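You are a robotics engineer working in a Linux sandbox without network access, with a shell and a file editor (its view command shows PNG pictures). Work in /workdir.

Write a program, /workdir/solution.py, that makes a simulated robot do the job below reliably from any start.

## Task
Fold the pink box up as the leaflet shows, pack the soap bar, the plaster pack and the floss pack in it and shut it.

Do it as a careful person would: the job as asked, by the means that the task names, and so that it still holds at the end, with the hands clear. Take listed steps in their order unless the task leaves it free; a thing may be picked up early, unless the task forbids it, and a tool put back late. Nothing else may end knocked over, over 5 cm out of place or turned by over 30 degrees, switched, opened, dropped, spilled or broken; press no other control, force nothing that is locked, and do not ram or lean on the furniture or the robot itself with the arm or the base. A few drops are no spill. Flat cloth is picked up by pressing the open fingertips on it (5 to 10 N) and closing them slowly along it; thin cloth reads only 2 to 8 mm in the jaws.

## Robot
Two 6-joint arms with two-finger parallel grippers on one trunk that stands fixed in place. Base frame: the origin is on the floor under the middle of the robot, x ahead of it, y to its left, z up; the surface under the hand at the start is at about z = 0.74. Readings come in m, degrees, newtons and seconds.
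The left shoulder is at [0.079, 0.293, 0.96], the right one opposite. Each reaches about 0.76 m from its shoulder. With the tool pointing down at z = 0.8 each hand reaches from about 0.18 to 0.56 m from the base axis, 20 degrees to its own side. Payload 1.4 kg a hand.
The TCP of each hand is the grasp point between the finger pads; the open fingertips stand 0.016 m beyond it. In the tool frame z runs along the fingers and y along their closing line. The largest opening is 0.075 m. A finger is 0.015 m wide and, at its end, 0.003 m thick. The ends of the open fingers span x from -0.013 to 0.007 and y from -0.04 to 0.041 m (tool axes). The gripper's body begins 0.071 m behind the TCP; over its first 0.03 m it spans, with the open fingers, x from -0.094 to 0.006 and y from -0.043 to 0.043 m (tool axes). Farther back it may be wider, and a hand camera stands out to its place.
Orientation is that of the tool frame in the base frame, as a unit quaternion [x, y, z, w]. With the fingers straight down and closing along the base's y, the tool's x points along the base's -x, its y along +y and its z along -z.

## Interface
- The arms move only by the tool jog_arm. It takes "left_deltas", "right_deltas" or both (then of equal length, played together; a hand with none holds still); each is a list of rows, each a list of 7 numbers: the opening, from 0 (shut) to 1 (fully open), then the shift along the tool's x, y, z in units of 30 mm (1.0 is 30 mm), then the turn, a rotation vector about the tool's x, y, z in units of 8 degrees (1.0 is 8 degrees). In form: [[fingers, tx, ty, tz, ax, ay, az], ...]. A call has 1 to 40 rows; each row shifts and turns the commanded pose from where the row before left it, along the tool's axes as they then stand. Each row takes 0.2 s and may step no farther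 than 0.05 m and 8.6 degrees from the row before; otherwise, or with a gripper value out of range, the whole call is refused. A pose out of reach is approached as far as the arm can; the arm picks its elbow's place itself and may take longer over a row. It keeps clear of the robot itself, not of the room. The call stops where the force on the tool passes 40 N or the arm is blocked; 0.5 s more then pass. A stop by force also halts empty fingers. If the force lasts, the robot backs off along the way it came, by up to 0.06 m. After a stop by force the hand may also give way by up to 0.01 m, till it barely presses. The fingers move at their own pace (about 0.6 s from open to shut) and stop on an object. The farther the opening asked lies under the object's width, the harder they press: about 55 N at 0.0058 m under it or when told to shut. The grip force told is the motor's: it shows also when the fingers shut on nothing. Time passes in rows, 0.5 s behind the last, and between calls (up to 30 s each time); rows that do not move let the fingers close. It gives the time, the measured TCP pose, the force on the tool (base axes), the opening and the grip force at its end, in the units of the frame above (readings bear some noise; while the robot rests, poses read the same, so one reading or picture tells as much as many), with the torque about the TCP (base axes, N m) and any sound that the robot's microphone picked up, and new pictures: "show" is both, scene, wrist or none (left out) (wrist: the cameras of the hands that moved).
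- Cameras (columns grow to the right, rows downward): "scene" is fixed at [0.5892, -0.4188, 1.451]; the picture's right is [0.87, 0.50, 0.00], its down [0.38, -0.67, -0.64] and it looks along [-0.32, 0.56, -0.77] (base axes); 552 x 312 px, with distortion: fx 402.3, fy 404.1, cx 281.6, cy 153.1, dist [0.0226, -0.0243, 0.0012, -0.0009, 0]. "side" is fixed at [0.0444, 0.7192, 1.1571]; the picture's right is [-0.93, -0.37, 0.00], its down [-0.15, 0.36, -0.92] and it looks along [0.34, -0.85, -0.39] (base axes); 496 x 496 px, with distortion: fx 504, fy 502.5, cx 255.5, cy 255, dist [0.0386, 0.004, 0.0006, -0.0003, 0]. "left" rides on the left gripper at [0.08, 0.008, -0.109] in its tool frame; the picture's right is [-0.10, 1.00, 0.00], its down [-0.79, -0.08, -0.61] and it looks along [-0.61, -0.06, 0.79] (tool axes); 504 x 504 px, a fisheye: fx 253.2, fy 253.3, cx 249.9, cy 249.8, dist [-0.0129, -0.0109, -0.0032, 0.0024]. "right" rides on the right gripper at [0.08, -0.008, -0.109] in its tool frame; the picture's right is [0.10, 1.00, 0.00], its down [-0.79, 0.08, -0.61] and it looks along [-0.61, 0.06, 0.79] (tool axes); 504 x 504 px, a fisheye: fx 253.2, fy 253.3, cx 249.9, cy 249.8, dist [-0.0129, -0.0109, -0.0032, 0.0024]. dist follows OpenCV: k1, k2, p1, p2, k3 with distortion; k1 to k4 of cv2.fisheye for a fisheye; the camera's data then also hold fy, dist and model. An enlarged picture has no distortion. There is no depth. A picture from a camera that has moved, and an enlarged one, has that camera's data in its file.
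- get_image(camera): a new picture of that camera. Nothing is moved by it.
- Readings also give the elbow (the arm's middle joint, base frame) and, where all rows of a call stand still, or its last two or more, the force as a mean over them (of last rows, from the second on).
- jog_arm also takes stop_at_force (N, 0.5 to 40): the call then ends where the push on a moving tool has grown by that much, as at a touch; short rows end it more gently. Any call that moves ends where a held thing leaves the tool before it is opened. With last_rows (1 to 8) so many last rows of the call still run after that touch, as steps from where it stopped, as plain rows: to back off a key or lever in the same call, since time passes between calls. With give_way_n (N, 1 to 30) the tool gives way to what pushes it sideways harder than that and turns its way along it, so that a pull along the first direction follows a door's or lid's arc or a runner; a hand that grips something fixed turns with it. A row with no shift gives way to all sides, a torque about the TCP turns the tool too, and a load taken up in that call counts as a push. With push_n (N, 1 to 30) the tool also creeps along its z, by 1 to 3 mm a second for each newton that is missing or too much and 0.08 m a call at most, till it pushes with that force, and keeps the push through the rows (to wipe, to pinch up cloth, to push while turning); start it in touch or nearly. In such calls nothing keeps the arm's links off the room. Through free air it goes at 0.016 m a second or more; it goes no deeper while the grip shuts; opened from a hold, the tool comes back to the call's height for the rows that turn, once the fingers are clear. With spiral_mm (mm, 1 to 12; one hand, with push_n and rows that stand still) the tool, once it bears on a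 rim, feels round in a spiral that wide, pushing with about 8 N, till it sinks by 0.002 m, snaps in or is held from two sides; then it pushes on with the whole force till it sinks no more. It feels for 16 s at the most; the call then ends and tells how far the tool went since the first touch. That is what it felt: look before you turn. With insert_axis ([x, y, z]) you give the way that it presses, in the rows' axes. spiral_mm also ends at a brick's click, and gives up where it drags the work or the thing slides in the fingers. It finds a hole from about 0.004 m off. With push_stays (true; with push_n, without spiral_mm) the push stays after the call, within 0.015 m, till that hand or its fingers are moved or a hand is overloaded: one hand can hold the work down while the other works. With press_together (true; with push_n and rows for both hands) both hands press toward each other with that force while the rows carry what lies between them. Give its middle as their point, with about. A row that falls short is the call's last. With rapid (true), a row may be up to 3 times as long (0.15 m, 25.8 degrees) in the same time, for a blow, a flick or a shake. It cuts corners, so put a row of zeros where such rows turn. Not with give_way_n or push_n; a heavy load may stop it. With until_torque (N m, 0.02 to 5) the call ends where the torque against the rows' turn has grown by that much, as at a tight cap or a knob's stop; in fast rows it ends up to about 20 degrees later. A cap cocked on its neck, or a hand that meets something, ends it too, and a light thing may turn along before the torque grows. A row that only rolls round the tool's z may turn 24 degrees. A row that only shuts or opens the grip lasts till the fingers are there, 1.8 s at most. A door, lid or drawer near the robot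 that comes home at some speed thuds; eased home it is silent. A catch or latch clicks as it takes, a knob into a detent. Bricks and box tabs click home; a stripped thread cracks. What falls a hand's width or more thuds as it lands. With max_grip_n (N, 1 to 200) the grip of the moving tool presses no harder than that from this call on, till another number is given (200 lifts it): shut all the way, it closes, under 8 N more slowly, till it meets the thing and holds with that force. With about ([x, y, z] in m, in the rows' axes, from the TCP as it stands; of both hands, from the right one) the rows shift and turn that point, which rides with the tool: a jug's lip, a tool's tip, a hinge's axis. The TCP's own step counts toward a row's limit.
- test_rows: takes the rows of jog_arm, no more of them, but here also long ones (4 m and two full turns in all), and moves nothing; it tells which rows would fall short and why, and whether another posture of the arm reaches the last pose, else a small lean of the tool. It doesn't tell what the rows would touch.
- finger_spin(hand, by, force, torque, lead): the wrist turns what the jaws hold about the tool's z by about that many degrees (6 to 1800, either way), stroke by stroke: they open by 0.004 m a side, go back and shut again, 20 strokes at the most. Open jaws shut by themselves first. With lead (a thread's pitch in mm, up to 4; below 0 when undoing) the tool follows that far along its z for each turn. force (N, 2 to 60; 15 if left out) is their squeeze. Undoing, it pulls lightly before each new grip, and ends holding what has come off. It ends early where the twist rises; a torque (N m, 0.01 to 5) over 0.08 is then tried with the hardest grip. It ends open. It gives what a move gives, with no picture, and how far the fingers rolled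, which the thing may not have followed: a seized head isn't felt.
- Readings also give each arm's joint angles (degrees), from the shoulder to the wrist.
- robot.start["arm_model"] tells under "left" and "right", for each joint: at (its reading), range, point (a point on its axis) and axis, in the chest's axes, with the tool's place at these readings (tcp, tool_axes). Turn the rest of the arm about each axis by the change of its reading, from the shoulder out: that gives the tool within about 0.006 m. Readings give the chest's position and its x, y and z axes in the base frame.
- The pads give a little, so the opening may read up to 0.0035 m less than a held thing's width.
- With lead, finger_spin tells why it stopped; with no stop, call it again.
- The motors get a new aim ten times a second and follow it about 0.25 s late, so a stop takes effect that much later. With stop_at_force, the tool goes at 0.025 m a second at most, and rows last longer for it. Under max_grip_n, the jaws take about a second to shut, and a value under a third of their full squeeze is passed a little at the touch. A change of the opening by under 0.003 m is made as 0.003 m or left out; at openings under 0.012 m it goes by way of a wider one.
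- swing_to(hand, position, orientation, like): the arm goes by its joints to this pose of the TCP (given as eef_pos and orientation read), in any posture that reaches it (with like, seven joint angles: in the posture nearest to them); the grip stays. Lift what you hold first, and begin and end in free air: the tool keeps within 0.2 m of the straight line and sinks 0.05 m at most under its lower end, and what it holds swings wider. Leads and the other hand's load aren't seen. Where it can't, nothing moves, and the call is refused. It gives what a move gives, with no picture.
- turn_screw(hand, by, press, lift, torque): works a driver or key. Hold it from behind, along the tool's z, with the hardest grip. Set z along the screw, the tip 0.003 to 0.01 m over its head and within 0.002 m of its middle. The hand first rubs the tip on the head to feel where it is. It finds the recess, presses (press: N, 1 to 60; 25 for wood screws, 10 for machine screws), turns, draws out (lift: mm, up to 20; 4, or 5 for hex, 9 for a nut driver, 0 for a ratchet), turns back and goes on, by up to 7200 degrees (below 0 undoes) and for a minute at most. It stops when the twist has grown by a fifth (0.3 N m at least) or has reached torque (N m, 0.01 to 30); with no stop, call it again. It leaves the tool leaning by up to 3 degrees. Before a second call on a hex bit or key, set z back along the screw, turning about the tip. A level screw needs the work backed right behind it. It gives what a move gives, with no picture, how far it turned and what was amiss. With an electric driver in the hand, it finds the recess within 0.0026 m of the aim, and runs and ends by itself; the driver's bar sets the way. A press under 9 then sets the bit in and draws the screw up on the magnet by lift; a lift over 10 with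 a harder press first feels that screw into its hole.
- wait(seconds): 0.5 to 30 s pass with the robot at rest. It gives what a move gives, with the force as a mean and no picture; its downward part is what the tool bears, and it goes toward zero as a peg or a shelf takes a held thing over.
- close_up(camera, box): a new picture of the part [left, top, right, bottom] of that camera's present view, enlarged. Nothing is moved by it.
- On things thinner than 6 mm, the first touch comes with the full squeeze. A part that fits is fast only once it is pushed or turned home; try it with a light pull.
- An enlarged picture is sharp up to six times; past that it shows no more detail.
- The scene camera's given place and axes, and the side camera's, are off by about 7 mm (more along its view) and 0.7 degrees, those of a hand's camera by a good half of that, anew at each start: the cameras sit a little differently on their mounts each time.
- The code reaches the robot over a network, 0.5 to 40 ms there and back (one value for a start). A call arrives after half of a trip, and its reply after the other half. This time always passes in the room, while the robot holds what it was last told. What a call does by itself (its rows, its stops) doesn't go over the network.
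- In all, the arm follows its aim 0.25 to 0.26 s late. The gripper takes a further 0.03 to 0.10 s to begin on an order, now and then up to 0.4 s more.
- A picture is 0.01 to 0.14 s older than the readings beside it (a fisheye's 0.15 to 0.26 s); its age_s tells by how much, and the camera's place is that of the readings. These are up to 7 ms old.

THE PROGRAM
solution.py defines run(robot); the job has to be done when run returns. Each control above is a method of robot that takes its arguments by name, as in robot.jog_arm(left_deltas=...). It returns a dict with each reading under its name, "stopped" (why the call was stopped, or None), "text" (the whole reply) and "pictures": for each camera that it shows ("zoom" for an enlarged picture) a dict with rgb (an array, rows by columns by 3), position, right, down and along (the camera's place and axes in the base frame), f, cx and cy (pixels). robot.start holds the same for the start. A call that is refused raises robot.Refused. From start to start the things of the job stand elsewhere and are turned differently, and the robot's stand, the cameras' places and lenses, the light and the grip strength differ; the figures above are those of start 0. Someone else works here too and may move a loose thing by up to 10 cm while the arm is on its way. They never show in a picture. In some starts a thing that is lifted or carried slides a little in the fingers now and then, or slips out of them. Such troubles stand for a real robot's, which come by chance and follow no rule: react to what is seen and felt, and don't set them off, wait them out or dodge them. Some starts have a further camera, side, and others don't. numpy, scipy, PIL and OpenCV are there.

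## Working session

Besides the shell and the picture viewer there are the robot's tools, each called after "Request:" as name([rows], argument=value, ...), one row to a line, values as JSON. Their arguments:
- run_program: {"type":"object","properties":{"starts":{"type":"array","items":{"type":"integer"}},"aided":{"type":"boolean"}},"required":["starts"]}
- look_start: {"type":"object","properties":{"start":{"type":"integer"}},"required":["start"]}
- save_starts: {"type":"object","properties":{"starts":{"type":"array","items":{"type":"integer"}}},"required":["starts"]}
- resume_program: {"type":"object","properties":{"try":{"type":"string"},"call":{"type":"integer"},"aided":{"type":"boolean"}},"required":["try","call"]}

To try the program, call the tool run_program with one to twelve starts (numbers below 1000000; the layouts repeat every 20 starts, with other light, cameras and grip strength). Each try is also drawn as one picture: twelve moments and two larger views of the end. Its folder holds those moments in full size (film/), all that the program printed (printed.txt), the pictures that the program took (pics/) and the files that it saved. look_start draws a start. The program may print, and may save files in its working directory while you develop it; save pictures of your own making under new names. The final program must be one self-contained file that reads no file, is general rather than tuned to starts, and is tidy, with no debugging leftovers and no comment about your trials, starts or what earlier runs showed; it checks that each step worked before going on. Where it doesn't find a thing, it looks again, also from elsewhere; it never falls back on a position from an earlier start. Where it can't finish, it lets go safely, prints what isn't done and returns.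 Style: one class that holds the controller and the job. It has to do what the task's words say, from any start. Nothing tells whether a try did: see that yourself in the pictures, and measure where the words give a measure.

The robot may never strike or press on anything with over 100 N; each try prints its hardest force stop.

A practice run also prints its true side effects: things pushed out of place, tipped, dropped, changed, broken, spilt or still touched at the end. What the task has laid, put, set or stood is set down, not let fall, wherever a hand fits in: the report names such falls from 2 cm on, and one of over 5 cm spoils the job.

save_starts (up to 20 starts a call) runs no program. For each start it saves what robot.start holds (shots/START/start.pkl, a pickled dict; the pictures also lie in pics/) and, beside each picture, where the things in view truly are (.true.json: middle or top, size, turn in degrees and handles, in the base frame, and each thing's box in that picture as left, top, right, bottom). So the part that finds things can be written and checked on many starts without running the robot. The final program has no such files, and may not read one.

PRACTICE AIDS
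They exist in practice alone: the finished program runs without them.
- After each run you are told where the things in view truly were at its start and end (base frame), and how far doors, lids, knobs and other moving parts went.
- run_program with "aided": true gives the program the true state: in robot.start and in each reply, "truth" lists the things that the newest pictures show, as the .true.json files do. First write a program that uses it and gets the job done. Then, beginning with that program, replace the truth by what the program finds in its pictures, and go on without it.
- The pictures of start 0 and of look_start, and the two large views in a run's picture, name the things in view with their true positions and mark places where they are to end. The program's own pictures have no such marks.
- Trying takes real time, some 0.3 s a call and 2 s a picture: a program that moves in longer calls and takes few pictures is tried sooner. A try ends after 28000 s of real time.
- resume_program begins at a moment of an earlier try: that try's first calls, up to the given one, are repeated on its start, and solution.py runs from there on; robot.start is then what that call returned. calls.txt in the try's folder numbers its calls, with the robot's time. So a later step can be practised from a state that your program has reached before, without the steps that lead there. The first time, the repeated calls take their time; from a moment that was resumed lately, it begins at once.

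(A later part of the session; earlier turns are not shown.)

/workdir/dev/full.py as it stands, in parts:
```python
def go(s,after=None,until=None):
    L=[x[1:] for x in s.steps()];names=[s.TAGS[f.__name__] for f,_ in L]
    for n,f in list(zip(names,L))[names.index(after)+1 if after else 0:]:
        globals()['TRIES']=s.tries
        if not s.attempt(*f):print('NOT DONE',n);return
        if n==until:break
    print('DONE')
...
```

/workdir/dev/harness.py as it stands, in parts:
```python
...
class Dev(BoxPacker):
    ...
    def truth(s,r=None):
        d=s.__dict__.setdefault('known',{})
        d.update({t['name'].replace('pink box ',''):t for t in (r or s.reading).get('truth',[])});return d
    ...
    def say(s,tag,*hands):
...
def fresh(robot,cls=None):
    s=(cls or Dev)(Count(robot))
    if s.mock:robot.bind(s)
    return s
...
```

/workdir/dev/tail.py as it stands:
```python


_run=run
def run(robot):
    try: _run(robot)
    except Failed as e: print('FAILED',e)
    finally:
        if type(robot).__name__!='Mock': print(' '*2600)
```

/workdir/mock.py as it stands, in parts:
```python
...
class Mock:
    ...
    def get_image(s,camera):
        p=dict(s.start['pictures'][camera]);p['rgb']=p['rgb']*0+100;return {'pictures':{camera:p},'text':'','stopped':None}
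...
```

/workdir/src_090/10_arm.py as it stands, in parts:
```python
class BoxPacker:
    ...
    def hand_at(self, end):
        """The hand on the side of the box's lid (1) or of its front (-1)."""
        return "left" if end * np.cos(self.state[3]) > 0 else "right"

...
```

View /workdir/runs/091_start185/film/07_707s.png

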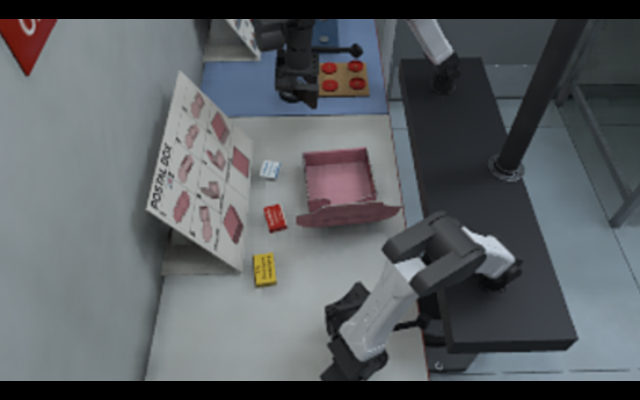

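View /workdir/runs/091_start186/film/07_685s.png

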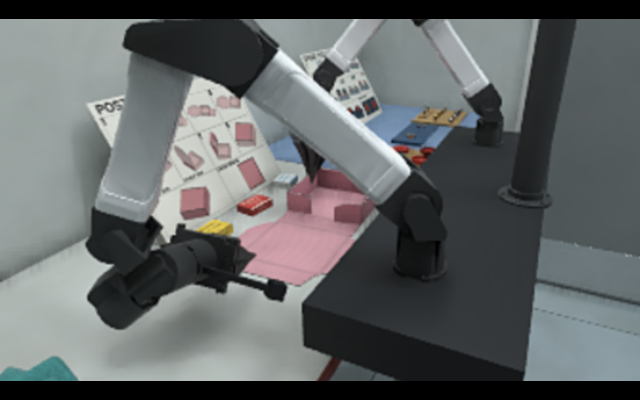

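```bash
cd /workdir && ls runs/091_start186/pics | grep png | tr '\n' ' ' | head -c 2000; python3 - <<'E'
import cv2,numpy as np
def g(r,n): return cv2.imread(f'/workdir/runs/091_start{r}/pics/{n}.png')
a=[g(185,n) for n in ('464_right','474_right','478_right')];b=[g(185,n) for n in ('504_left','506_right','511_right')]
cv2.imwrite('/workdir/pics/m.png',np.vstack([np.hstack(a),np.hstack(b)]))
E
```

```text
000_left.png 000_right.png 000_scene.png 000_side.png 005_scene.png 007_left.png 009_right.png 014_left.png 017_right.png 024_left.png 027_left.png 031_left.png 034_left.png 038_left.png 043_right.png 046_right.png 050_right.png 053_right.png 057_right.png 061_scene.png 064_left.png 068_left.png 073_right.png 077_right.png 082_right.png 102_right.png 105_right.png 126_right.png 129_left.png 135_right.png 152_right.png 157_right.png 166_right.png 170_left.png 180_left.png 185_right.png 202_right.png 205_right.png 225_right.png 231_left.png 236_right.png 252_right.png 257_right.png 268_right.png 274_right.png 289_left.png 293_left.png 306_right.png 310_right.png 323_left.png 327_left.png 340_right.png 343_right.png 362_right.png 365_right.png 384_right.png 387_left.png 411_right.png 456_right.png 465_right.png 476_right.png 480_right.png 505_left.png 507_right.png 512_right.png 517_left.png 531_left.png 534_left.png 549_left.png 551_right.png 557_right.png 562_left.png 575_left.png 578_left.png 597_left.png 599_right.png 604_right.png 610_left.png 624_left.png 627_left.png 644_left.png 646_right.png 651_right.png 656_left.png 671_left.png 675_left.png 691_left.png 693_right.png 698_right.png 703_left.png 719_left.png 725_left.png 727_right.png 732_left.png 740_left.png 749_left.png 752_left.png 763_left.png 771_left.png 775_right.png 779_right.png 787_right.png 790_right.png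 801_right.png 809_right.png 812_right.png 848_right.png 861_left.png 863_right.png 879_left.png 881_right.png 896_left.png 898_right.png 914_left.png 916_right.png 
```

View /workdir/pics/m.png

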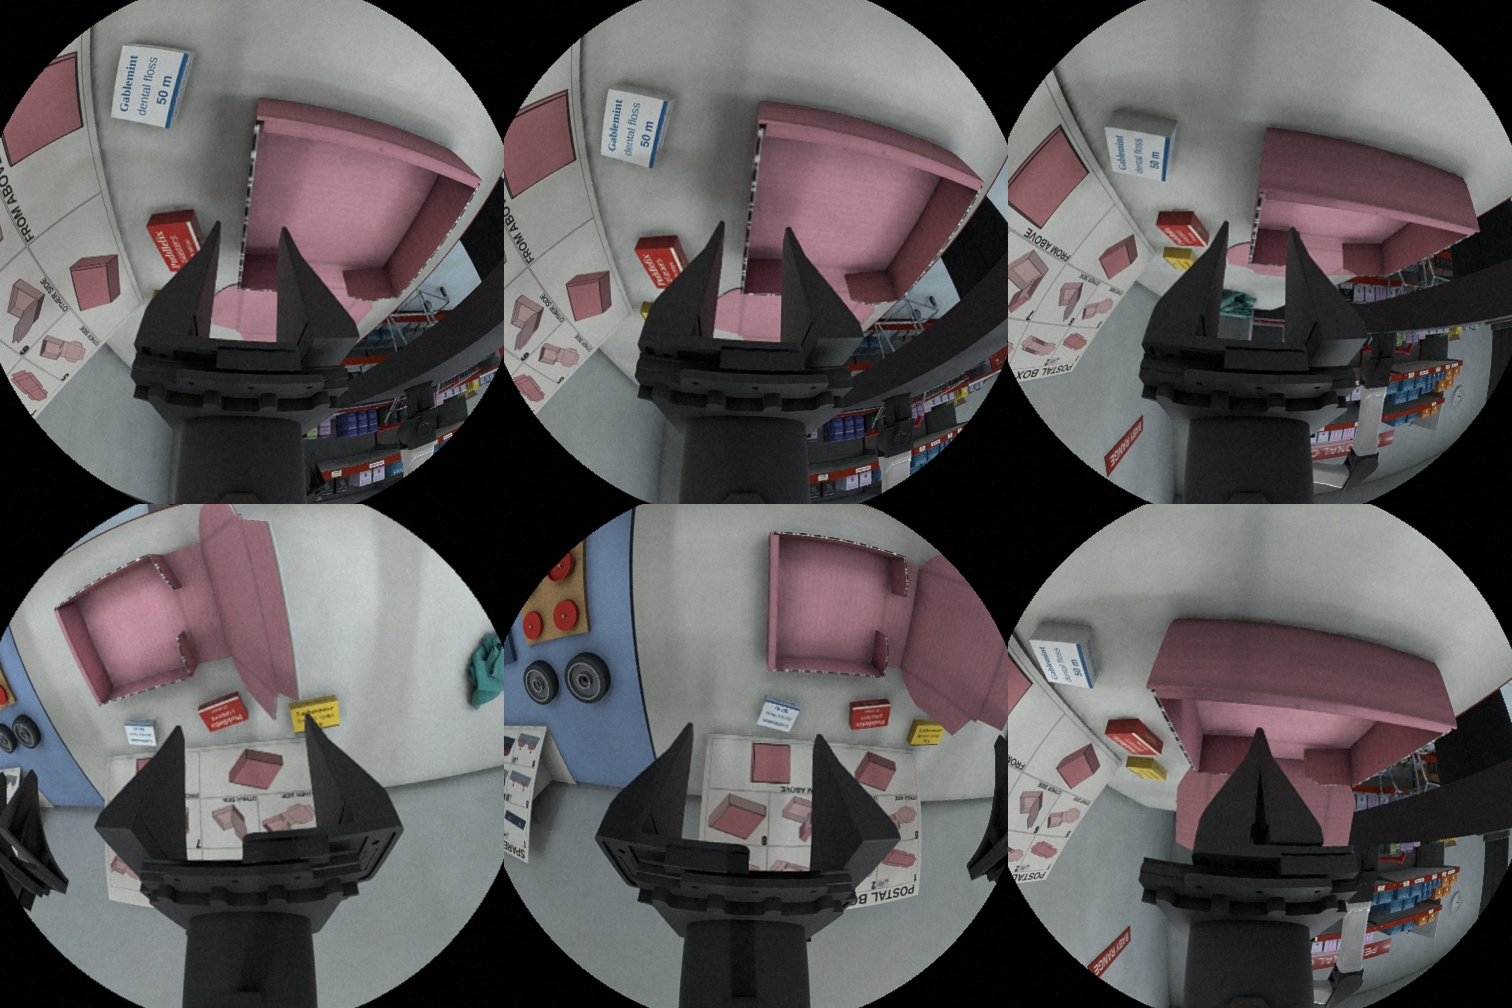

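```bash
cd /workdir && python3 - <<'E'
import cv2,numpy as np
def g(r,n,b): 
    im=cv2.imread(f'/workdir/runs/091_start{r}/pics/{n}.png')[b[1]:b[1]+240,b[0]:b[0]+240]
    return cv2.resize(im,(600,600),interpolation=cv2.INTER_CUBIC)
a=[g(185,'504_left',(40,0)),g(185,'506_right',(240,0))];b=[g(186,'505_left',(40,0)),g(186,'507_right',(240,0))]
cv2.imwrite('/workdir/pics/m.png',np.vstack([np.hstack(a),np.hstack(b)]))
E
```

```text
(no output)
```

View /workdir/pics/m.png

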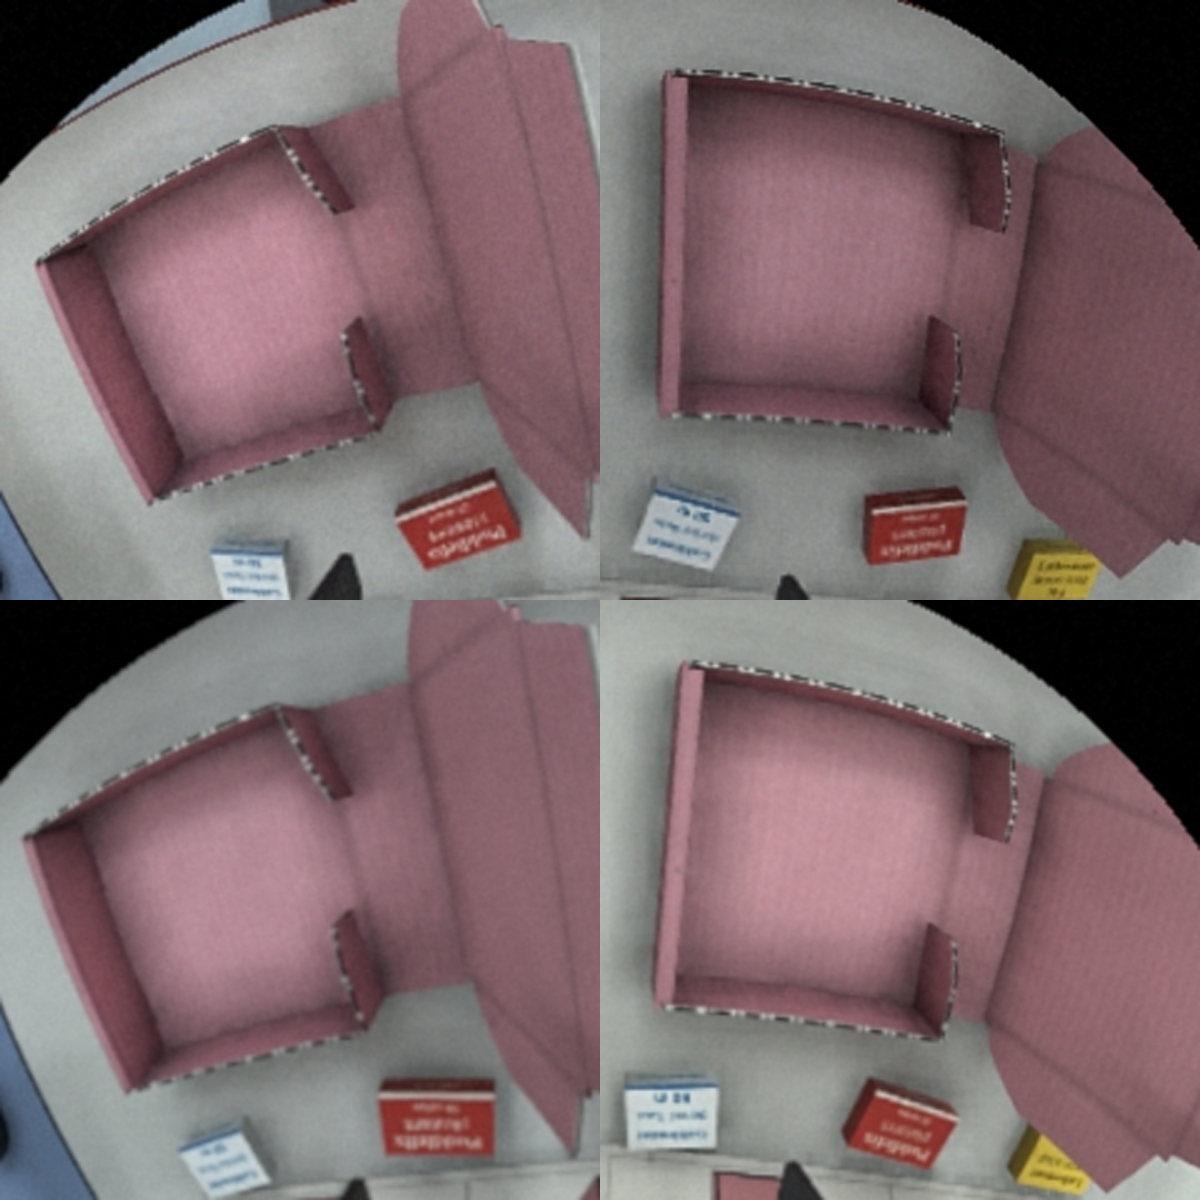

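```bash
cd /workdir && cat lgx.sh lg.sh; cat dev/full.py | head -120; W=220 ./lg.sh 089_start165 | grep -n "CKPT" | head -20
```

```text
#!/bin/bash
# usage: lgx.sh RUN FROM_TAG [pattern]
W=420 ./lg.sh $1 | grep -v 'held thing\|roll_front' | sed -n "/CKPT $2/,\$p" | grep -E "${3:-.}" | sed -e 's/approached as far as the arm can//; s/ F\[[^]]*\]//; s/fb9. nb9. //; s/ hand\[.*//; s/(the readings are.*//; s/ t0)/)/' -e "s/'//g" -e 's/, move, move, move_both, command_for//; s/ w[0-9.]* g[0-9]*//' | cut -c1-${C:-190}
#!/bin/bash
# lg.sh RUN [grep -v pattern]
cd /workdir; grep -v '^ *$' runs/$1/printed.txt | sed -E 's/FS(8[89]|9[0-2]) NS(8[89]|9[0-2]) ff(89|9[01]) nf(89|9[01]) //; s/FW(89|90) WT(79|8[0-9]) IW(9[0-9]|10[01]) ?//; s/fb(88|89|9[01]) nb(88|89|9[01]) ?//; s/  +/ /g; s/\[ /[/g' | cut -c1-${W:-200}
def go(s,after=None,until=None):
    L=[x[1:] for x in s.steps()];names=[s.TAGS[f.__name__] for f,_ in L]
    for n,f in list(zip(names,L))[names.index(after)+1 if after else 0:]:
        globals()['TRIES']=s.tries
        if not s.attempt(*f):print('NOT DONE',n);return
        if n==until:break
    print('DONE')
def auto(robot,*paths):
    for p in paths:
        d=pickle.load(open('/workdir/runs/%s/ck_%s.pkl'%tuple(p.split(':')),'rb'))
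        if abs(d['reading']['time']-robot.start['time'])<3 and np.abs(np.subtract(d['reading']['left_eef_pos'],robot.start['left_eef_pos'])).max()<.003:return resume(robot,p)
    raise SystemExit('no checkpoint %s'%robot.start['time'])
19:100.1 #64 CKPT cal: box(329 -15 7.0 t0) 
57:504.6 #324 CKPT sides: box(376 -29 1.0 t0) FS78 NS79 ff-1 nf-1 fb-1 nb-1
66:605.3 #386 CKPT ears: box(377 -30 1.0 t0) FS79 NS80 ff94 nf94 fb94 nb92
80:771.0 #496 CKPT front: box(384 -18 1.0 t0) fb94 nb92 
88:860.0 #546 CKPT back: box(362 -53 5.0 t0) fb94 nb93 BW91 LID14 FL1
106:1019.8 #661 CKPT lid: box(363 -49 4.0 t0) fb94 nb92 BW40 fw92 nw91 FL62
123:1100.8 #716 CKPT packed: box(363 -49 4.0 t0) fb94 nb92 BW40 fw92 nw91 FL62
127:1168.9 #757 CKPT end: box(362 -50 4.0 t0) fb94 nb92 BW40 LID95 fw91 nw90 FL85
```

```bash
cd /workdir && for r in runs/08[3-9]_start*; do n=$(basename $r); echo -n "$n "; grep -E "CKPT (ears|front|back)" $r/printed.txt | sed -E 's/.*CKPT (ears|front|back).*(FS[0-9-]+) (NS[0-9-]+).*(fb[0-9-]+) (nb[0-9-]+).*/\1 \4 \5/' | tr '\n' ' '; echo; done | grep ears | cut -c1-120 | tail -70
```

```text
085_start120 ears fb95 nb93 front fb94 nb93 back fb94 nb93 
085_start121 ears fb95 nb91 front fb94 nb90 back fb94 nb93 
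085_start123 ears fb95 nb94 front fb94 nb94 back fb94 nb94 
085_start126 ears fb94 nb95 front fb94 nb95 back fb94 nb95 
085_start127 ears fb96 nb91 front fb95 nb91 back fb95 nb91 
085_start128 ears fb96 nb92 front fb95 nb92 back fb95 nb92 
085_start130 ears fb93 nb94 front fb93 nb93 back fb93 nb93 
085_start131 ears fb95 nb95 front fb95 nb94 back fb95 nb94 
085_start133 ears fb91 nb95 front fb90 nb95 back fb91 nb95 
085_start135 ears fb95 nb92 front fb95 nb91 back fb95 nb92 
085_start137 ears fb95 nb93 front fb94 nb92 back fb94 nb93 
087_start124 ears fb97 nb94 front fb96 nb94 back fb96 nb95 
087_start141 ears fb94 nb93 front fb94 nb93 back fb94 nb93 
087_start142 ears fb93 nb92 front fb92 nb92 back fb92 nb92 
087_start146 ears fb95 nb94 front fb94 nb93 back fb94 nb94 
087_start148 ears fb97 nb92 front fb96 nb91 back fb96 nb95 
087_start151 ears fb95 nb92 front fb95 nb92 back fb95 nb94 
087_start153 ears fb95 nb93 front fb95 nb92 back fb95 nb94 
087_start154 ears fb94 nb94 front fb94 nb90 back fb94 nb93 
087_start155 ears fb96 nb94 front fb95 nb94 back fb95 nb94 
087_start156 ears fb96 nb92 front fb96 nb91 back fb96 nb94 
089_start160 ears fb95 nb93 front fb94 nb93 back fb94 nb93 
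089_start161 ears fb95 nb91 front fb95 nb91 back fb95 nb93 
089_start162 ears fb95 nb92 front fb94 nb91 back fb94 nb93 
089_start163 ears fb93 nb93 front fb93 nb91 back fb93 nb92 
089_start164 ears fb97 nb94 front fb96 nb92 back fb96 nb95 
089_start165 ears fb94 nb92 front fb94 nb92 back fb94 nb93 
089_start166 ears fb93 nb93 front fb92 nb93 back fb92 nb93 
089_start167 ears fb94 nb92 front fb94 nb92 back fb94 nb93 
089_start168 ears fb94 nb93 front fb94 nb92 back fb94 nb93 
089_start173 ears fb95 nb92 front fb95 nb92 back fb95 nb94 
```

```bash
cd /workdir && python3 - <<'E'
import cv2,numpy as np
def g(r,n): return cv2.imread(f'/workdir/runs/091_start{r}/pics/{n}.png')[40:400,60:460]
a=[g(185,n) for n in ('322_right','341_right','344_right','363_right')];b=[g(185,n) for n in ('366_right','387_right','393_left','416_right')]
c=[g(185,n) for n in ('268_left','283_right','300_left','304_left')]
cv2.imwrite('/workdir/pics/m.png',np.vstack([np.hstack(c),np.hstack(a),np.hstack(b)]))
E
```

```text
(no output)
```

View /workdir/pics/m.png

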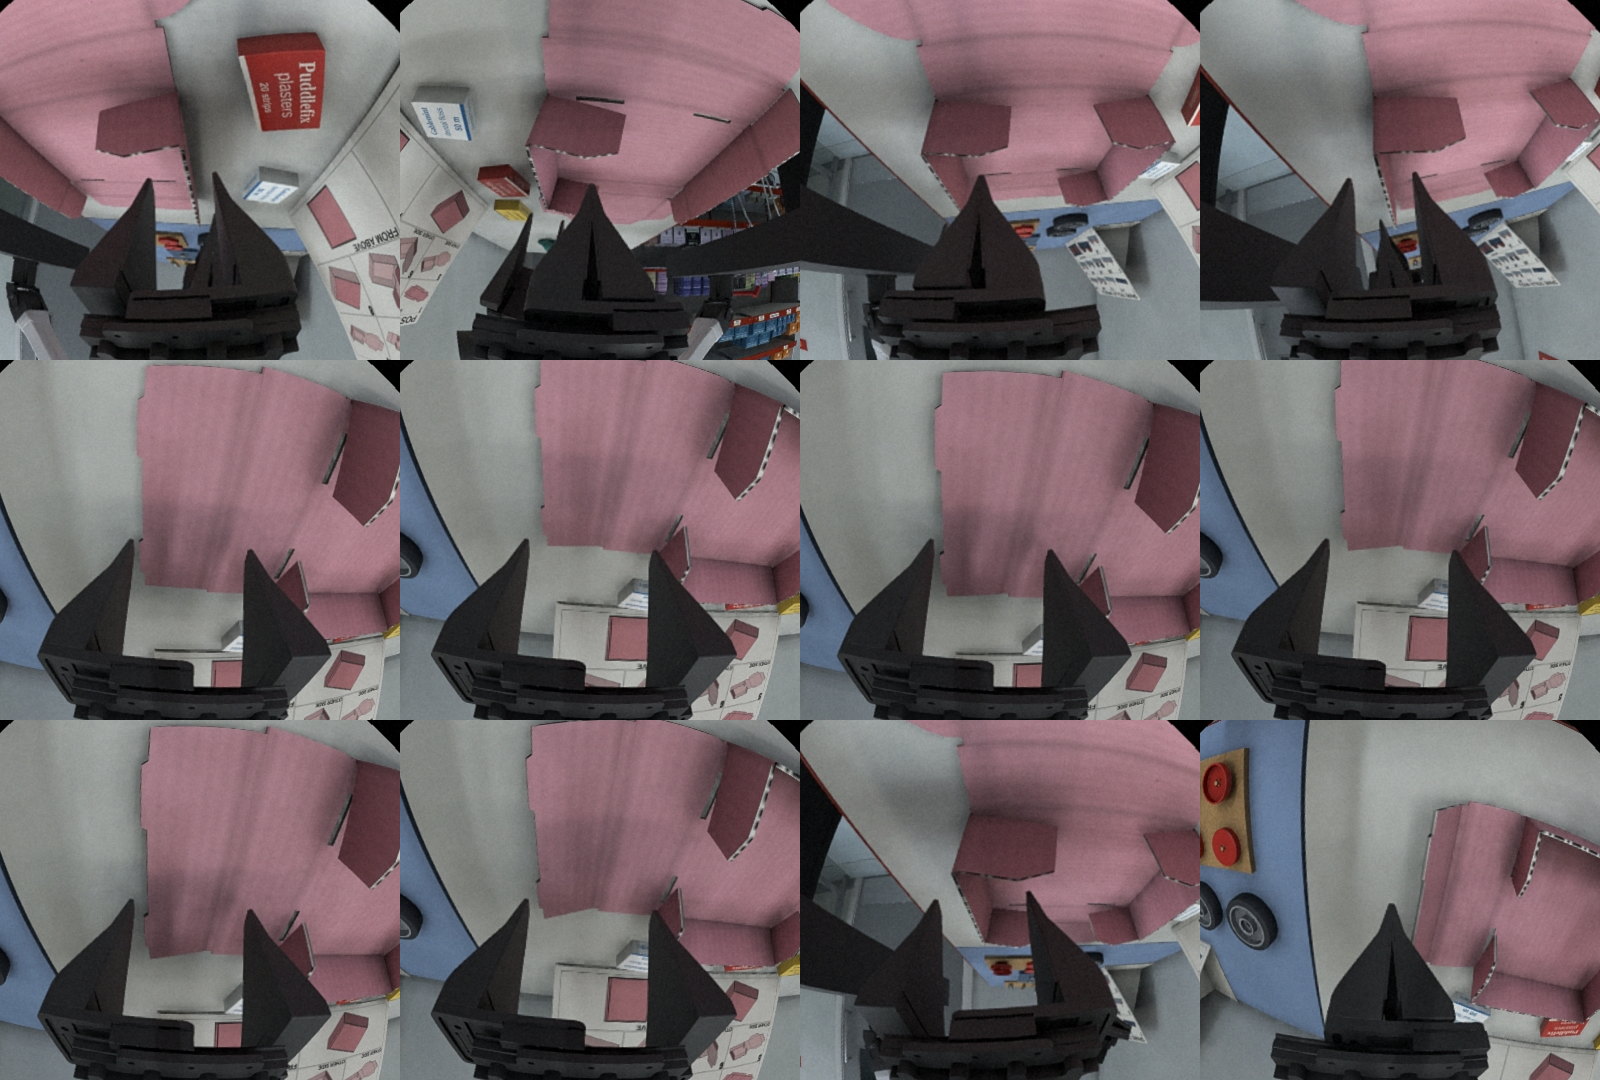

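```bash
cd /workdir && cat mk.sh; cat dev/fresh.py; ls dev src; wc -l dev/*.py | tail -50
```

```text
#!/bin/bash
cd /workdir
if [ -n "$1" ]; then cat src/*.py dev/harness.py "$@" dev/tail.py > solution.py; else cat src/*.py > solution.py; fi
python3 -c "import solution"
def run(robot):
    s=fresh(robot);s.truth(robot.start);go(s)
dev:
a1.py
a2.py
a3.py
ag.py
ag2.py
air.py
air2.py
air3.py
air4.py
air5.py
arms.py
blk.py
body.py
brief.py
drift.py
e1.py
e2.py
e3.py
e4.py
e5.py
e6.py
e7.py
e8.py
e9.py
ed.py
fb.py
fr.sh
fresh.py
fric.py
full.py
geom.py
harness.py
ins.py
it.py
it2.py
it3.py
it4.py
it5.py
iw.py
jl.py
lib0.py
lk.py
m.py
m2.py
m3.py
m_old.py
m_tr.py
mv.py
mv2.py
ns.py
p1.py
pin.py
pin2.py
pz.py
q1.py
rows.py
slot.py
st.py
stiff.py
tail.py
top.py
tr.py
two.py
two2.py
two3.py
unused.py
vw.py

src:
00_head.py
10_arm.py
20_see.py
25_find.py
30_fold.py
40_lid.py
45_pack.py
50_job.py
   22 dev/e3.py
   22 dev/e4.py
   22 dev/e5.py
   25 dev/e6.py
   21 dev/e7.py
   27 dev/e8.py
   19 dev/e9.py
    5 dev/ed.py
   14 dev/fb.py
    2 dev/fresh.py
   18 dev/fric.py
   12 dev/full.py
   61 dev/geom.py
  143 dev/harness.py
   16 dev/ins.py
   13 dev/it.py
   15 dev/it2.py
   11 dev/it3.py
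   19 dev/it4.py
   13 dev/it5.py
   27 dev/iw.py
    8 dev/jl.py
   33 dev/lib0.py
   13 dev/lk.py
   23 dev/m.py
   13 dev/m2.py
   23 dev/m3.py
   22 dev/m_old.py
   15 dev/m_tr.py
   27 dev/mv.py
   13 dev/mv2.py
   20 dev/ns.py
   38 dev/p1.py
   22 dev/pin.py
   23 dev/pin2.py
    8 dev/pz.py
   15 dev/q1.py
   18 dev/rows.py
    9 dev/slot.py
   26 dev/st.py
   13 dev/stiff.py
    8 dev/tail.py
   17 dev/top.py
   10 dev/tr.py
   22 dev/two.py
   27 dev/two2.py
   22 dev/two3.py
   31 dev/unused.py
   11 dev/vw.py
 1404 total
```

```bash
cd /workdir && cat dev/harness.py dev/tail.py dev/jl.py; sed -n '330,420p' src/00_head.py; sed -n 1,62p src/10_arm.py
```

```text
import pickle, time, inspect
np.set_printoptions(precision=1, suppress=True, linewidth=190)
SHORT={'far side':'FS','near side':'NS','far front ear':'ff','near front ear':'nf','far back ear':'fb','near back ear':'nb','front wall':'FW','wall top':'WT','inner wall':'IW','back wall':'BW','lid':'LID','far wing':'fw','near wing':'nw','flap':'FL'}
def truth_name(k,handed):
    f,n=('right','left') if handed>0 else ('left','right')
    return k.replace('far',f).replace('near ',n+' ').replace('wing','lid wing').replace('flap','lid flap')
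class Dev(BoxPacker):
    misses=[];tries=5;verbose=1;cheat=False;finger=0;clicks=0;adrift=set()
    def truth(s,r=None):
        d=s.__dict__.setdefault('known',{})
        d.update({t['name'].replace('pink box ',''):t for t in (r or s.reading).get('truth',[])});return d
    def true_shape(s):
        t=s.truth();b=t.get('pink box');sh=s.state[:SHAPE].copy()
        if b is None or s.mock:return sh
        sh[:2]=b['centre'][:2];sh[3]=np.radians(b['yaw'])
        for k in SHORT:
            n=truth_name(k,sh[HANDED])
            if n in t:sh[FOLD[k]]=np.radians(t[n]['now'])
        return sh
    @property
    def mock(s): return type(s.robot.r).__name__=='Mock'
    def say(s,tag,*hands):
        if s.mock:return
        t=s.truth();b=t.get('pink box');o='%5.1f #%d %s:'%(s.reading['time'],s.robot.n,tag)
        for h in hands:o+=' %s%s w%.1f g%.0f F%s'%(h[0].upper(),s.fingertip(h,s.finger),s.width(h),s.reading[h+'_grip_force'],np.round(s.reading[h+'_force']).astype(int))
        if b:
            sh=s.true_shape();o+=' box(%.0f %.0f %.1f t%.0f)'%(sh[0]*1000,sh[1]*1000,b['yaw'],b['tilt'])
            o+=' '+' '.join('%s%.0f'%(SHORT[k],np.degrees(sh[FOLD[k]])) for k in SHORT if abs(sh[FOLD[k]])>0.015)
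        ex=[l for l in s.reading['text'].split('\n') if not l.startswith(('left_','right_','chest','time','stops so','left joints','right joints','truth'))]
        print(o,*[e[:200] for e in ex])
    def box_from_truth(s):
        t=s.truth(s.robot.start)['pink box'];s.state[:5]=t['centre'][0],t['centre'][1],0.74,np.radians(t['yaw']),np.sign(np.cos(np.radians(t['yaw'])))
    def caller(s):
        own={n for n in dir(Dev) if n in Dev.__dict__}|{'move','move_both','jog','travel','settle','ease','follow','trace'}
        for f in inspect.stack(0)[2:]:
            if f.function not in own and not f.function.startswith('<'):return f.function
    def jog(s,steps,**k):
        if s.mock:s.robot.r.tag=s.caller()
        q0={h:s.read_joints(h) for h in steps};r=super().jog(steps,**k)
        if not s.mock:
            with open('jogs.pkl','ab') as f:pickle.dump(dict(n=s.robot.n,who=s.caller(),ok=r,q0=q0,steps=steps,reading={k:v for k,v in s.reading.items() if k not in('pictures','text','truth')}),f)
        if s.verbose>1 or not r or 'heard' in s.reading:s.say(s.caller(),*steps)
        return r
    split=False
    def move(s,hand,aims,*a,**k):
        if not s.split:return super().move(hand,aims,*a,**k)
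        return all([super(Dev,s).move(hand,[aim],*a,**k) for aim in aims])
    def inspect(s,hand,name,degrees,*a):
        if s.mock:return s.expect(name,degrees,3)
        return super().inspect(hand,name,degrees,*a)
    def wait(s,t):
        super().wait(t)
        if t>2 and s.caller() in('bend','raise_back'):s.say('held',s.hand_at(1))
    def bend(s,hand,b):
        super().bend(hand,b);s.say('bent '+b.panel)
    def fit_view(s,name,view):
        if s.mock:return 0
        b=inspect.stack(0)[1].function=='bend'
        if b:
            s.truth(s.robot.get_image(camera='scene'));N=('back wall','lid','near wing','far wing','flap');a0=np.array([s.angle(n) for n in N]);t0=s.fingertip(name)
        r=super().fit_view(name,view);s.misses.append(round(r*1000))
        if b:
            sh=s.true_shape();print('   bendfit #%d m%d'%(s.robot.n,r*1000),'before',a0,'after',np.array([s.angle(n) for n in N]),'true',np.degrees([sh[FOLD[n]] for n in N]),'tip',s.fingertip(name)-t0)
        return r
    def look(s,name,view=None):
        if s.mock:return View(s.robot.start['pictures'][name],np.eye(4))
        view=view or BoxPacker.view(s,name);s.misses=[]
        before={k:(v.copy() if hasattr(v,'copy') else v) for k,v in s.__dict__.items() if k in('state','covariance','joints','slack')}
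        t0=s.tool(name)
        try:return super().look(name,view)
        finally:
            sh=s.true_shape();d=s.state[:SHAPE]-sh;d[3]=(d[3]+np.pi)%(2*np.pi)-np.pi
            pickle.dump(dict(before,name=name,picture=view.picture,true=sh,after=s.state.copy(),reading={k:v for k,v in s.reading.items() if k not in('pictures','text')},model=s.model,chest=s.chest,mount=s.mount),open('look_%03d.pkl'%s.robot.n,'wb'))
            if s.verbose:print('   look #%d %s %s: m%s err%s %.1f'%(s.robot.n,name,s.caller(),s.misses,d[:3]*1000,np.degrees(d[3])),*['%s%+.0f'%(SHORT[k],np.degrees(d[FOLD[k]])) for k in SHORT if abs(d[FOLD[k]])>0.035],'hand%s'%((s.tool(name)-t0)[:3,3]*1000))
    TAGS=dict(set_up='cal',fold_sides='sides',fold_ears='ears',fold_front='front',fold_lid='lid',raise_back='back',pack='packed',shut='end')
    def attempt(s,step,*a):
        class W:
            def __eq__(w,o):return step==o
            def __ne__(w,o):return step!=o
            def __call__(w):
                try:step()
                except Exception as e:
                    import traceback;s.say('MISHAP %s %s'%(type(e).__name__,[x.name for x in traceback.extract_tb(e.__traceback__)][1:]));raise
        r=super().attempt(W(),*a)
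        if step.__name__ in('set_up','pack','shut') and r and not s.mock:print(s.goods_err(GOODS))
        if r:s.ckpt(s.TAGS[step.__name__])
        return r
    def try_blank(s,place,pictures):
        r=super().try_blank(place,pictures);print('   try_blank',place*[1000,1000,57.3],'->',s.state[[0,1,3]]*[1000,1000,57.3],'miss',round(r*1000));return r
    def find_box(s,creases):
        if s.mock:
            s.view=lambda n:View(s.robot.start['pictures'][n],np.eye(4));s.overlook()
            for h in HANDS:s.park(h,ALOFT)
            return
        V=[];v0=s.view;s.view=lambda n:V.append((n,v0(n))) or V[-1][1]
        before={k:(v.copy() if hasattr(v,'copy') else v) for k,v in s.__dict__.items() if k in('state','covariance','joints','slack','model','chest','mount')}
        try:super().find_box(creases)
        finally:del s.view
        s.truth(s.robot.get_image(camera='scene'))
        sh=s.true_shape();d=s.state[:SHAPE]-sh;pickle.dump(dict(before,V=[(n,v.picture) for n,v in V],true=sh),open('fbox_%03d.pkl'%s.robot.n,'wb'))
        print('   find_box #%d err%s %.1f'%(s.robot.n,d[:3]*1000,(np.degrees(d[3])+180)%360-180),*['%s%+.0f'%(SHORT[k],np.degrees(d[FOLD[k]])) for k in SHORT if abs(d[FOLD[k]])>0.035])
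    def fold_side(s,side):
        super().fold_side(side);s.say('creased %d'%side)
    def goods_err(s,names):
        t=s.truth();o=[]
        for g in names:
            p={**s.goods,**s.packed}[g]
            if g in t:o.append('%s(%.0f %.0f %.0f) true(%.0f %.0f %.0f %.0f t%d)'%(g[:4],p[0]*1000,p[1]*1000,np.degrees(p[2]),*np.array(t[g]['centre'])*1000,t[g]['yaw'],t[g]['tilt']))
        return ' '.join(o)
    def search_good(s,name,views,*a,**k):
        if not s.mock:pickle.dump(dict(v=[tuple(v) for v in views],name=name,a=a,state=s.state,goods=s.goods,T=s.truth()),open('view_%03d.pkl'%s.robot.n,'wb'))
        r=super().search_good(name,views,*a,**k);s.score=r[1];return r
    def sight(s,hand,name,*a):
        r=super().sight(hand,name,*a);print('   sight #%d %s %s sc%.2f %s'%(s.robot.n,s.caller(),r,s.score,s.goods_err([name])));return r
    def shift_box(s,side,place):
        print('   shift to',place*[1000,1000,57.3]);r=super().shift_box(side,place);s.say('shifted');return r
    def drag(s,name,target):
        print('   drag',name,'to',target*[1000,1000,57.3]);return super().drag(name,target)
    def zoom(s,cam,P,w):
        if s.mock:return
        P=carry(box_frame(s.state),np.array(P)*MM);p=s.robot.start['pictures'][cam]
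        c=s.camera(cam,p)[0];u=project(p,c,P);k=p['f']*w*MM/((P-c[:3,3])@c[:3,2])/2;H,W=p['rgb'].shape[:2];ky=k*H/W
        return s.robot.close_up(camera=cam,box=[int(max(0,u[0]-k)),int(max(0,u[1]-ky)),int(min(W,u[0]+k)),int(min(H,u[1]+ky))])
    def ckpt(s,tag):
        if s.mock:return
        s.say('CKPT '+tag)
        d={k:v for k,v in s.__dict__.items() if k not in('robot',)};d['strokes']=[BENDS.index(b) for b in s.strokes];d['start0']=s.robot.start;d['n']=s.robot.n
        pickle.dump(d,open('ck_%s.pkl'%tag,'wb'))
class Count:
    def __init__(s,r,n=0): s.r=r;s.n=n;s.start=r.start;s.Refused=r.Refused
    def __getattr__(s,k):
        def f(**kw):
            s.n+=1;return getattr(s.r,k)(**kw)
        return f
def fresh(robot,cls=None):
    s=(cls or Dev)(Count(robot))
    if s.mock:robot.bind(s)
    return s
def resume(robot,path,cls=None):
    d=pickle.load(open('/workdir/runs/%s/ck_%s.pkl'%tuple(path.split(':')),'rb'));s=object.__new__(cls or Dev);st=d.pop('start0');n=d.pop('n');s.__dict__.update(d);s.strokes=[BENDS[i] for i in d.get('strokes',range(5))];s.robot=Count(robot,n);s.robot.start=st
    if s.mock:robot.r=dict(s.reading);robot.bind(s)
    return s


_run=run
def run(robot):
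    try: _run(robot)
    except Failed as e: print('FAILED',e)
    finally:
        if type(robot).__name__!='Mock': print(' '*2600)
import pickle,sys,numpy as np
np.set_printoptions(precision=1,suppress=True)
f=open('runs/%s/jogs.pkl'%sys.argv[1],'rb');a,b=int(sys.argv[2]),int(sys.argv[3])
while True:
    try:d=pickle.load(f)
    except EOFError:break
    r=d['reading']
    if a<=d['n']<=b:print(d['n'],d['who'],*['%s %s w%.1f F%s g%.0f'%(h[0],np.array(r[h+'_eef_pos'])*1000,r[h+'_width']*1000,np.round(r[h+'_force']),r[h+'_grip_force']) for h in d['steps']],r.get('heard',''),r['stopped'] or '')


def likeness(name, rgb, step):
    """Two layers of an overhead picture: how much it looks like the named thing, and like what that stands on."""
    red, green, blue = np.moveaxis(balanced(rgb), -1, 0)
    total = red + green + blue + 0.1
    pink = ((red - green) / total > 0.055) & ((red - green) / total < 0.3) & (blue > 0.9 * green) & (total > 0.4)
    like, ground = pink, total > 1.5
    if name in GOODS:
        like = {"soap bar": (green - blue) / total > 0.14,
                "plaster pack": (red - np.maximum(green, blue)) / total > 0.22,
                "floss pack": (blue > red) & (blue > 1.08) | ((blue - red) / total > 0.03) & (blue > 0.7)}[name]
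        like = cv2.morphologyEx((like & (total > 0.3)).astype(np.uint8), cv2.MORPH_CLOSE, disc(5 * MM / step))
        for blob in cv2.findContours(like, cv2.RETR_EXTERNAL, cv2.CHAIN_APPROX_SIMPLE)[0]:
            if max(cv2.minAreaRect(blob)[1]) * step < 0.11:
                cv2.fillConvexPoly(like, cv2.convexHull(blob), 1)
        ground = pink | ground & (np.abs(red - blue) / total < 0.12)
    return np.dstack([np.where(like, 1, -1.0 * (total > 1.5)), np.where(like, -1, ground)]).astype(np.float32)


def match(name, views, faces_at, middle, yaws, span, radius, step):
    """How well a thing's shadow fits its colour, for each yaw and each shift from the middle by up to span.

    Each view that shows the thing wholly adds about 1 there.
    """
    cells = round(radius / step)
    scores = np.zeros((len(yaws),) + (2 * round(span / step) + 1,) * 2, np.float32)
    for view in views:
        layers = likeness(name, overhead(view, middle, cells + round(span / step), step), step)
        for score, yaw in zip(scores, yaws):
            inside = shadow(view, faces_at(yaw), middle, cells, step)
            ring = cv2.dilate(inside, disc(9 * MM / step)) - inside
            pattern = np.dstack([part / max(part.sum(), 1) / 2 for part in (inside, ring)])
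            score += cv2.matchTemplate(layers, pattern.astype(np.float32), cv2.TM_CCORR)
    return scores


def best_match(scores, middle, yaws, step):
    """The best place (x, y, yaw) of a match, and its score."""
    turned, row, column = np.unravel_index(scores.argmax(), scores.shape)
    return np.r_[middle[:2] + (np.array([row, column]) - scores.shape[1] // 2) * step, yaws[turned]], float(scores.max())


def block_faces(name, place, table):
    """The faces that show a thing's colour: of the white floss pack only the top does."""
    length, width, height = np.multiply(GOODS[name], MM)
    ring = np.array([(1, 1, 0), (-1, 1, 0), (-1, -1, 0), (1, -1, 0)]) * (length / 2, width / 2, 0)
    low = carry(frame([*place[:2], table], exp_turn(UP * place[2])), ring)
    high = low + height * UP
    sides = [np.array([low[i - 1], low[i], high[i], high[i - 1]]) for i in range(4)]
    return [high] + sides * (name != "floss pack")


def box_faces(shape):
    return [carry(pose, np.c_[outline(name), np.zeros(len(outline(name)))]) for name, pose in panel_poses(shape)[0].items()]


def misfit(view, shape):
    """Shares of the box's picture in which card shows beside a box of this shape, and in which the table shows through it."""
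    red, green, blue = np.moveaxis(cv2.GaussianBlur(view.picture["rgb"].astype(np.float32), (0, 0), 1), -1, 0)
    pinkness = (red - green) / (red + green + 20)
    pink = (pinkness > 0.07) & (pinkness < 0.35) & (blue > 0.85 * green)
    pale = (pinkness < 0.04) & (green > 0.6 * np.percentile(green, 90))
    inside = np.zeros(pink.shape, np.uint8)
    for name, pose in panel_poses(shape)[0].items():
        cv2.fillPoly(inside, [np.round(project(view.picture, view.camera, carry(pose, RIMS[name][0]))).astype(np.int32)], 1)
    blobs = cv2.connectedComponents(cv2.morphologyEx(pink.astype(np.uint8), cv2.MORPH_OPEN, disc(2)))[1]
    card = np.isin(blobs, blobs[inside > 0]) & (blobs > 0)
    slack = disc(3 * MM * view.picture["f"] / np.linalg.norm(view.camera[:3, 3] - shape[:3]) + 1)
    return np.array([(card & (cv2.dilate(inside, slack) == 0)).sum(), (pale & (cv2.erode(inside, slack) > 0)).sum()]) / max(inside.sum(), 1)


def first_belief(place=(0, 0, 0)):
    """The estimator's state and covariance before it has learnt anything, with the blank lying flat at a place (x, y, yaw)."""
    state, spread = np.zeros(STATES), np.zeros(STATES)
    state[BOX], state[HANDED] = (*place[:2], TABLE, place[2]), np.sign(np.cos(place[2]))
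    spread[BOX] = 0.01, 0.01, 0.003, 0.03
    for hand in HANDS:
        for kind, values in ARM_PRIOR.items():
            spread[ARM[hand][kind]] = values
    for errors in FIXED.values():
        spread[errors] = [0.006] * 3 + [0.01] * 3
    return state, np.diag(spread ** 2)


def panel_grid(name):
    corners = outline(name)
    spans = [np.linspace(low, high, 2 + round((high - low) / 0.012)) for low, high in zip(corners.min(0), corners.max(0))]
    grid = np.array(list(product(*spans, [0.0])))
    return grid[on_panel(name, grid, 0.1 * MM)]

class BoxPacker:
    """Controller for the two arms, estimator of the box and of the arms' errors, and the job itself."""

    def __init__(self, robot):
        self.robot = robot
        self.reading = robot.start
        self.model = robot.start["arm_model"]
        self.chest = frame(robot.start["chest position"], np.array(robot.start["chest axes"]).T)
        self.command = {hand: self.read_pose(hand) for hand in HANDS}
        self.opening = {hand: OPENING for hand in HANDS}
        self.joints = {hand: self.read_joints(hand) for hand in HANDS}
        self.slack = {hand: np.zeros(6) for hand in HANDS}
        self.mount = {hand: np.linalg.inv(self.read_pose(hand)) @ given_camera(robot.start["pictures"][hand])
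                      for hand in HANDS}
        self.adrift, self.clicks, self.strokes = set(), 0, list(BENDS)
        self.goods, self.packed, self.carried = {}, {}, None
        self.table_edge, self.row_end, self.site = None, None, None
        self.state, self.covariance = first_belief()

    # ---------------------------------------------------------------- kinematics

    def read_pose(self, hand):
        return frame(self.reading[hand + "_eef_pos"], Rotation.from_quat(self.reading[hand + "_orientation"]).as_matrix())

    def read_joints(self, hand):
        return np.radians(self.reading[hand + "_joint angles"])[JOINTS]

    def forward(self, hand, joints):
        """Tool pose, and a point on and the direction of each joint's axis."""
        model = self.model[hand]
        pose, points, axes = self.chest, [], []
        for angle, j in zip(joints, JOINTS):
            point, axis = np.array(model["point"][j]), unit(model["axis"][j])
            points.append(carry(pose, point))
            axes.append(pose[:3, :3] @ axis)
            rotation = exp_turn(axis * (angle - np.radians(model["at"][j])))
            pose = pose @ frame(point - rotation @ point, rotation)
        return pose @ frame(model["tcp"], np.array(model["tool_axes"]).T), np.array(points), np.array(axes)

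    def inverse(self, hand, pose, seed):
        """Joint angles near the seed that give the pose; None where there are none."""
        joints = np.array(seed)
        for _ in range(25):
            now, points, axes = self.forward(hand, joints)
            miss = np.r_[pose[:3, 3] - now[:3, 3], log_turn(pose[:3, :3] @ now[:3, :3].T)]
            if np.abs(miss).max() < 2e-4:
                return joints
            jacobian = np.vstack([np.cross(axes, now[:3, 3] - points).T, axes.T])
            step = np.linalg.solve(jacobian.T @ jacobian + 1e-5 * np.eye(6), jacobian.T @ miss)
            joints = joints + step * min(1.0, 0.5 / np.abs(step).max())
        return None

    def joint_room(self, hand, joints, bent=30):
        """Degrees left to the nearest joint limit. The arm is unsteady when stretched, so the elbow has to stay bent that much."""
        if joints is None:
            return -90.0
        low, high = np.array(self.model[hand]["range"], float)[JOINTS].T
        low[2] = max(low[2], bent)
        return min((np.degrees(joints) - low).min(), (high - np.degrees(joints)).min())

    def error_factors(self, hand, joints):
        """What each kind of joint error is multiplied by in this posture."""
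```

```bash
cd /workdir && cat > dev/a1.py <<'E'
class D2(Dev):
    def peek(s,tag):
        h=s.hand_at(1);s.truth(s.robot.get_image(camera=h));s.truth(s.robot.get_image(camera='scene'));s.say('PEEK '+tag,h)
    def hold_upright(s,h):
        super().hold_upright(h);s.peek('held')
    def hook_inner_wall(s,*a):
        super().hook_inner_wall(*a);s.peek('hooked')
    def roll_front(s,*a):
        super().roll_front(*a);s.peek('rolled');s.verbose=2
    def lock_front(s,*a):
        s.verbose=1;s.peek('let go');super().lock_front(*a);s.peek('locked')
    def shift_box(s,*a):
        r=super().shift_box(*a);s.peek('shifted');return r
def run(robot):
    s=fresh(robot,D2);s.truth(robot.start);go(s,None,'back')
E
./mk.sh dev/full.py dev/a1.py
```

```text
(no output)
```

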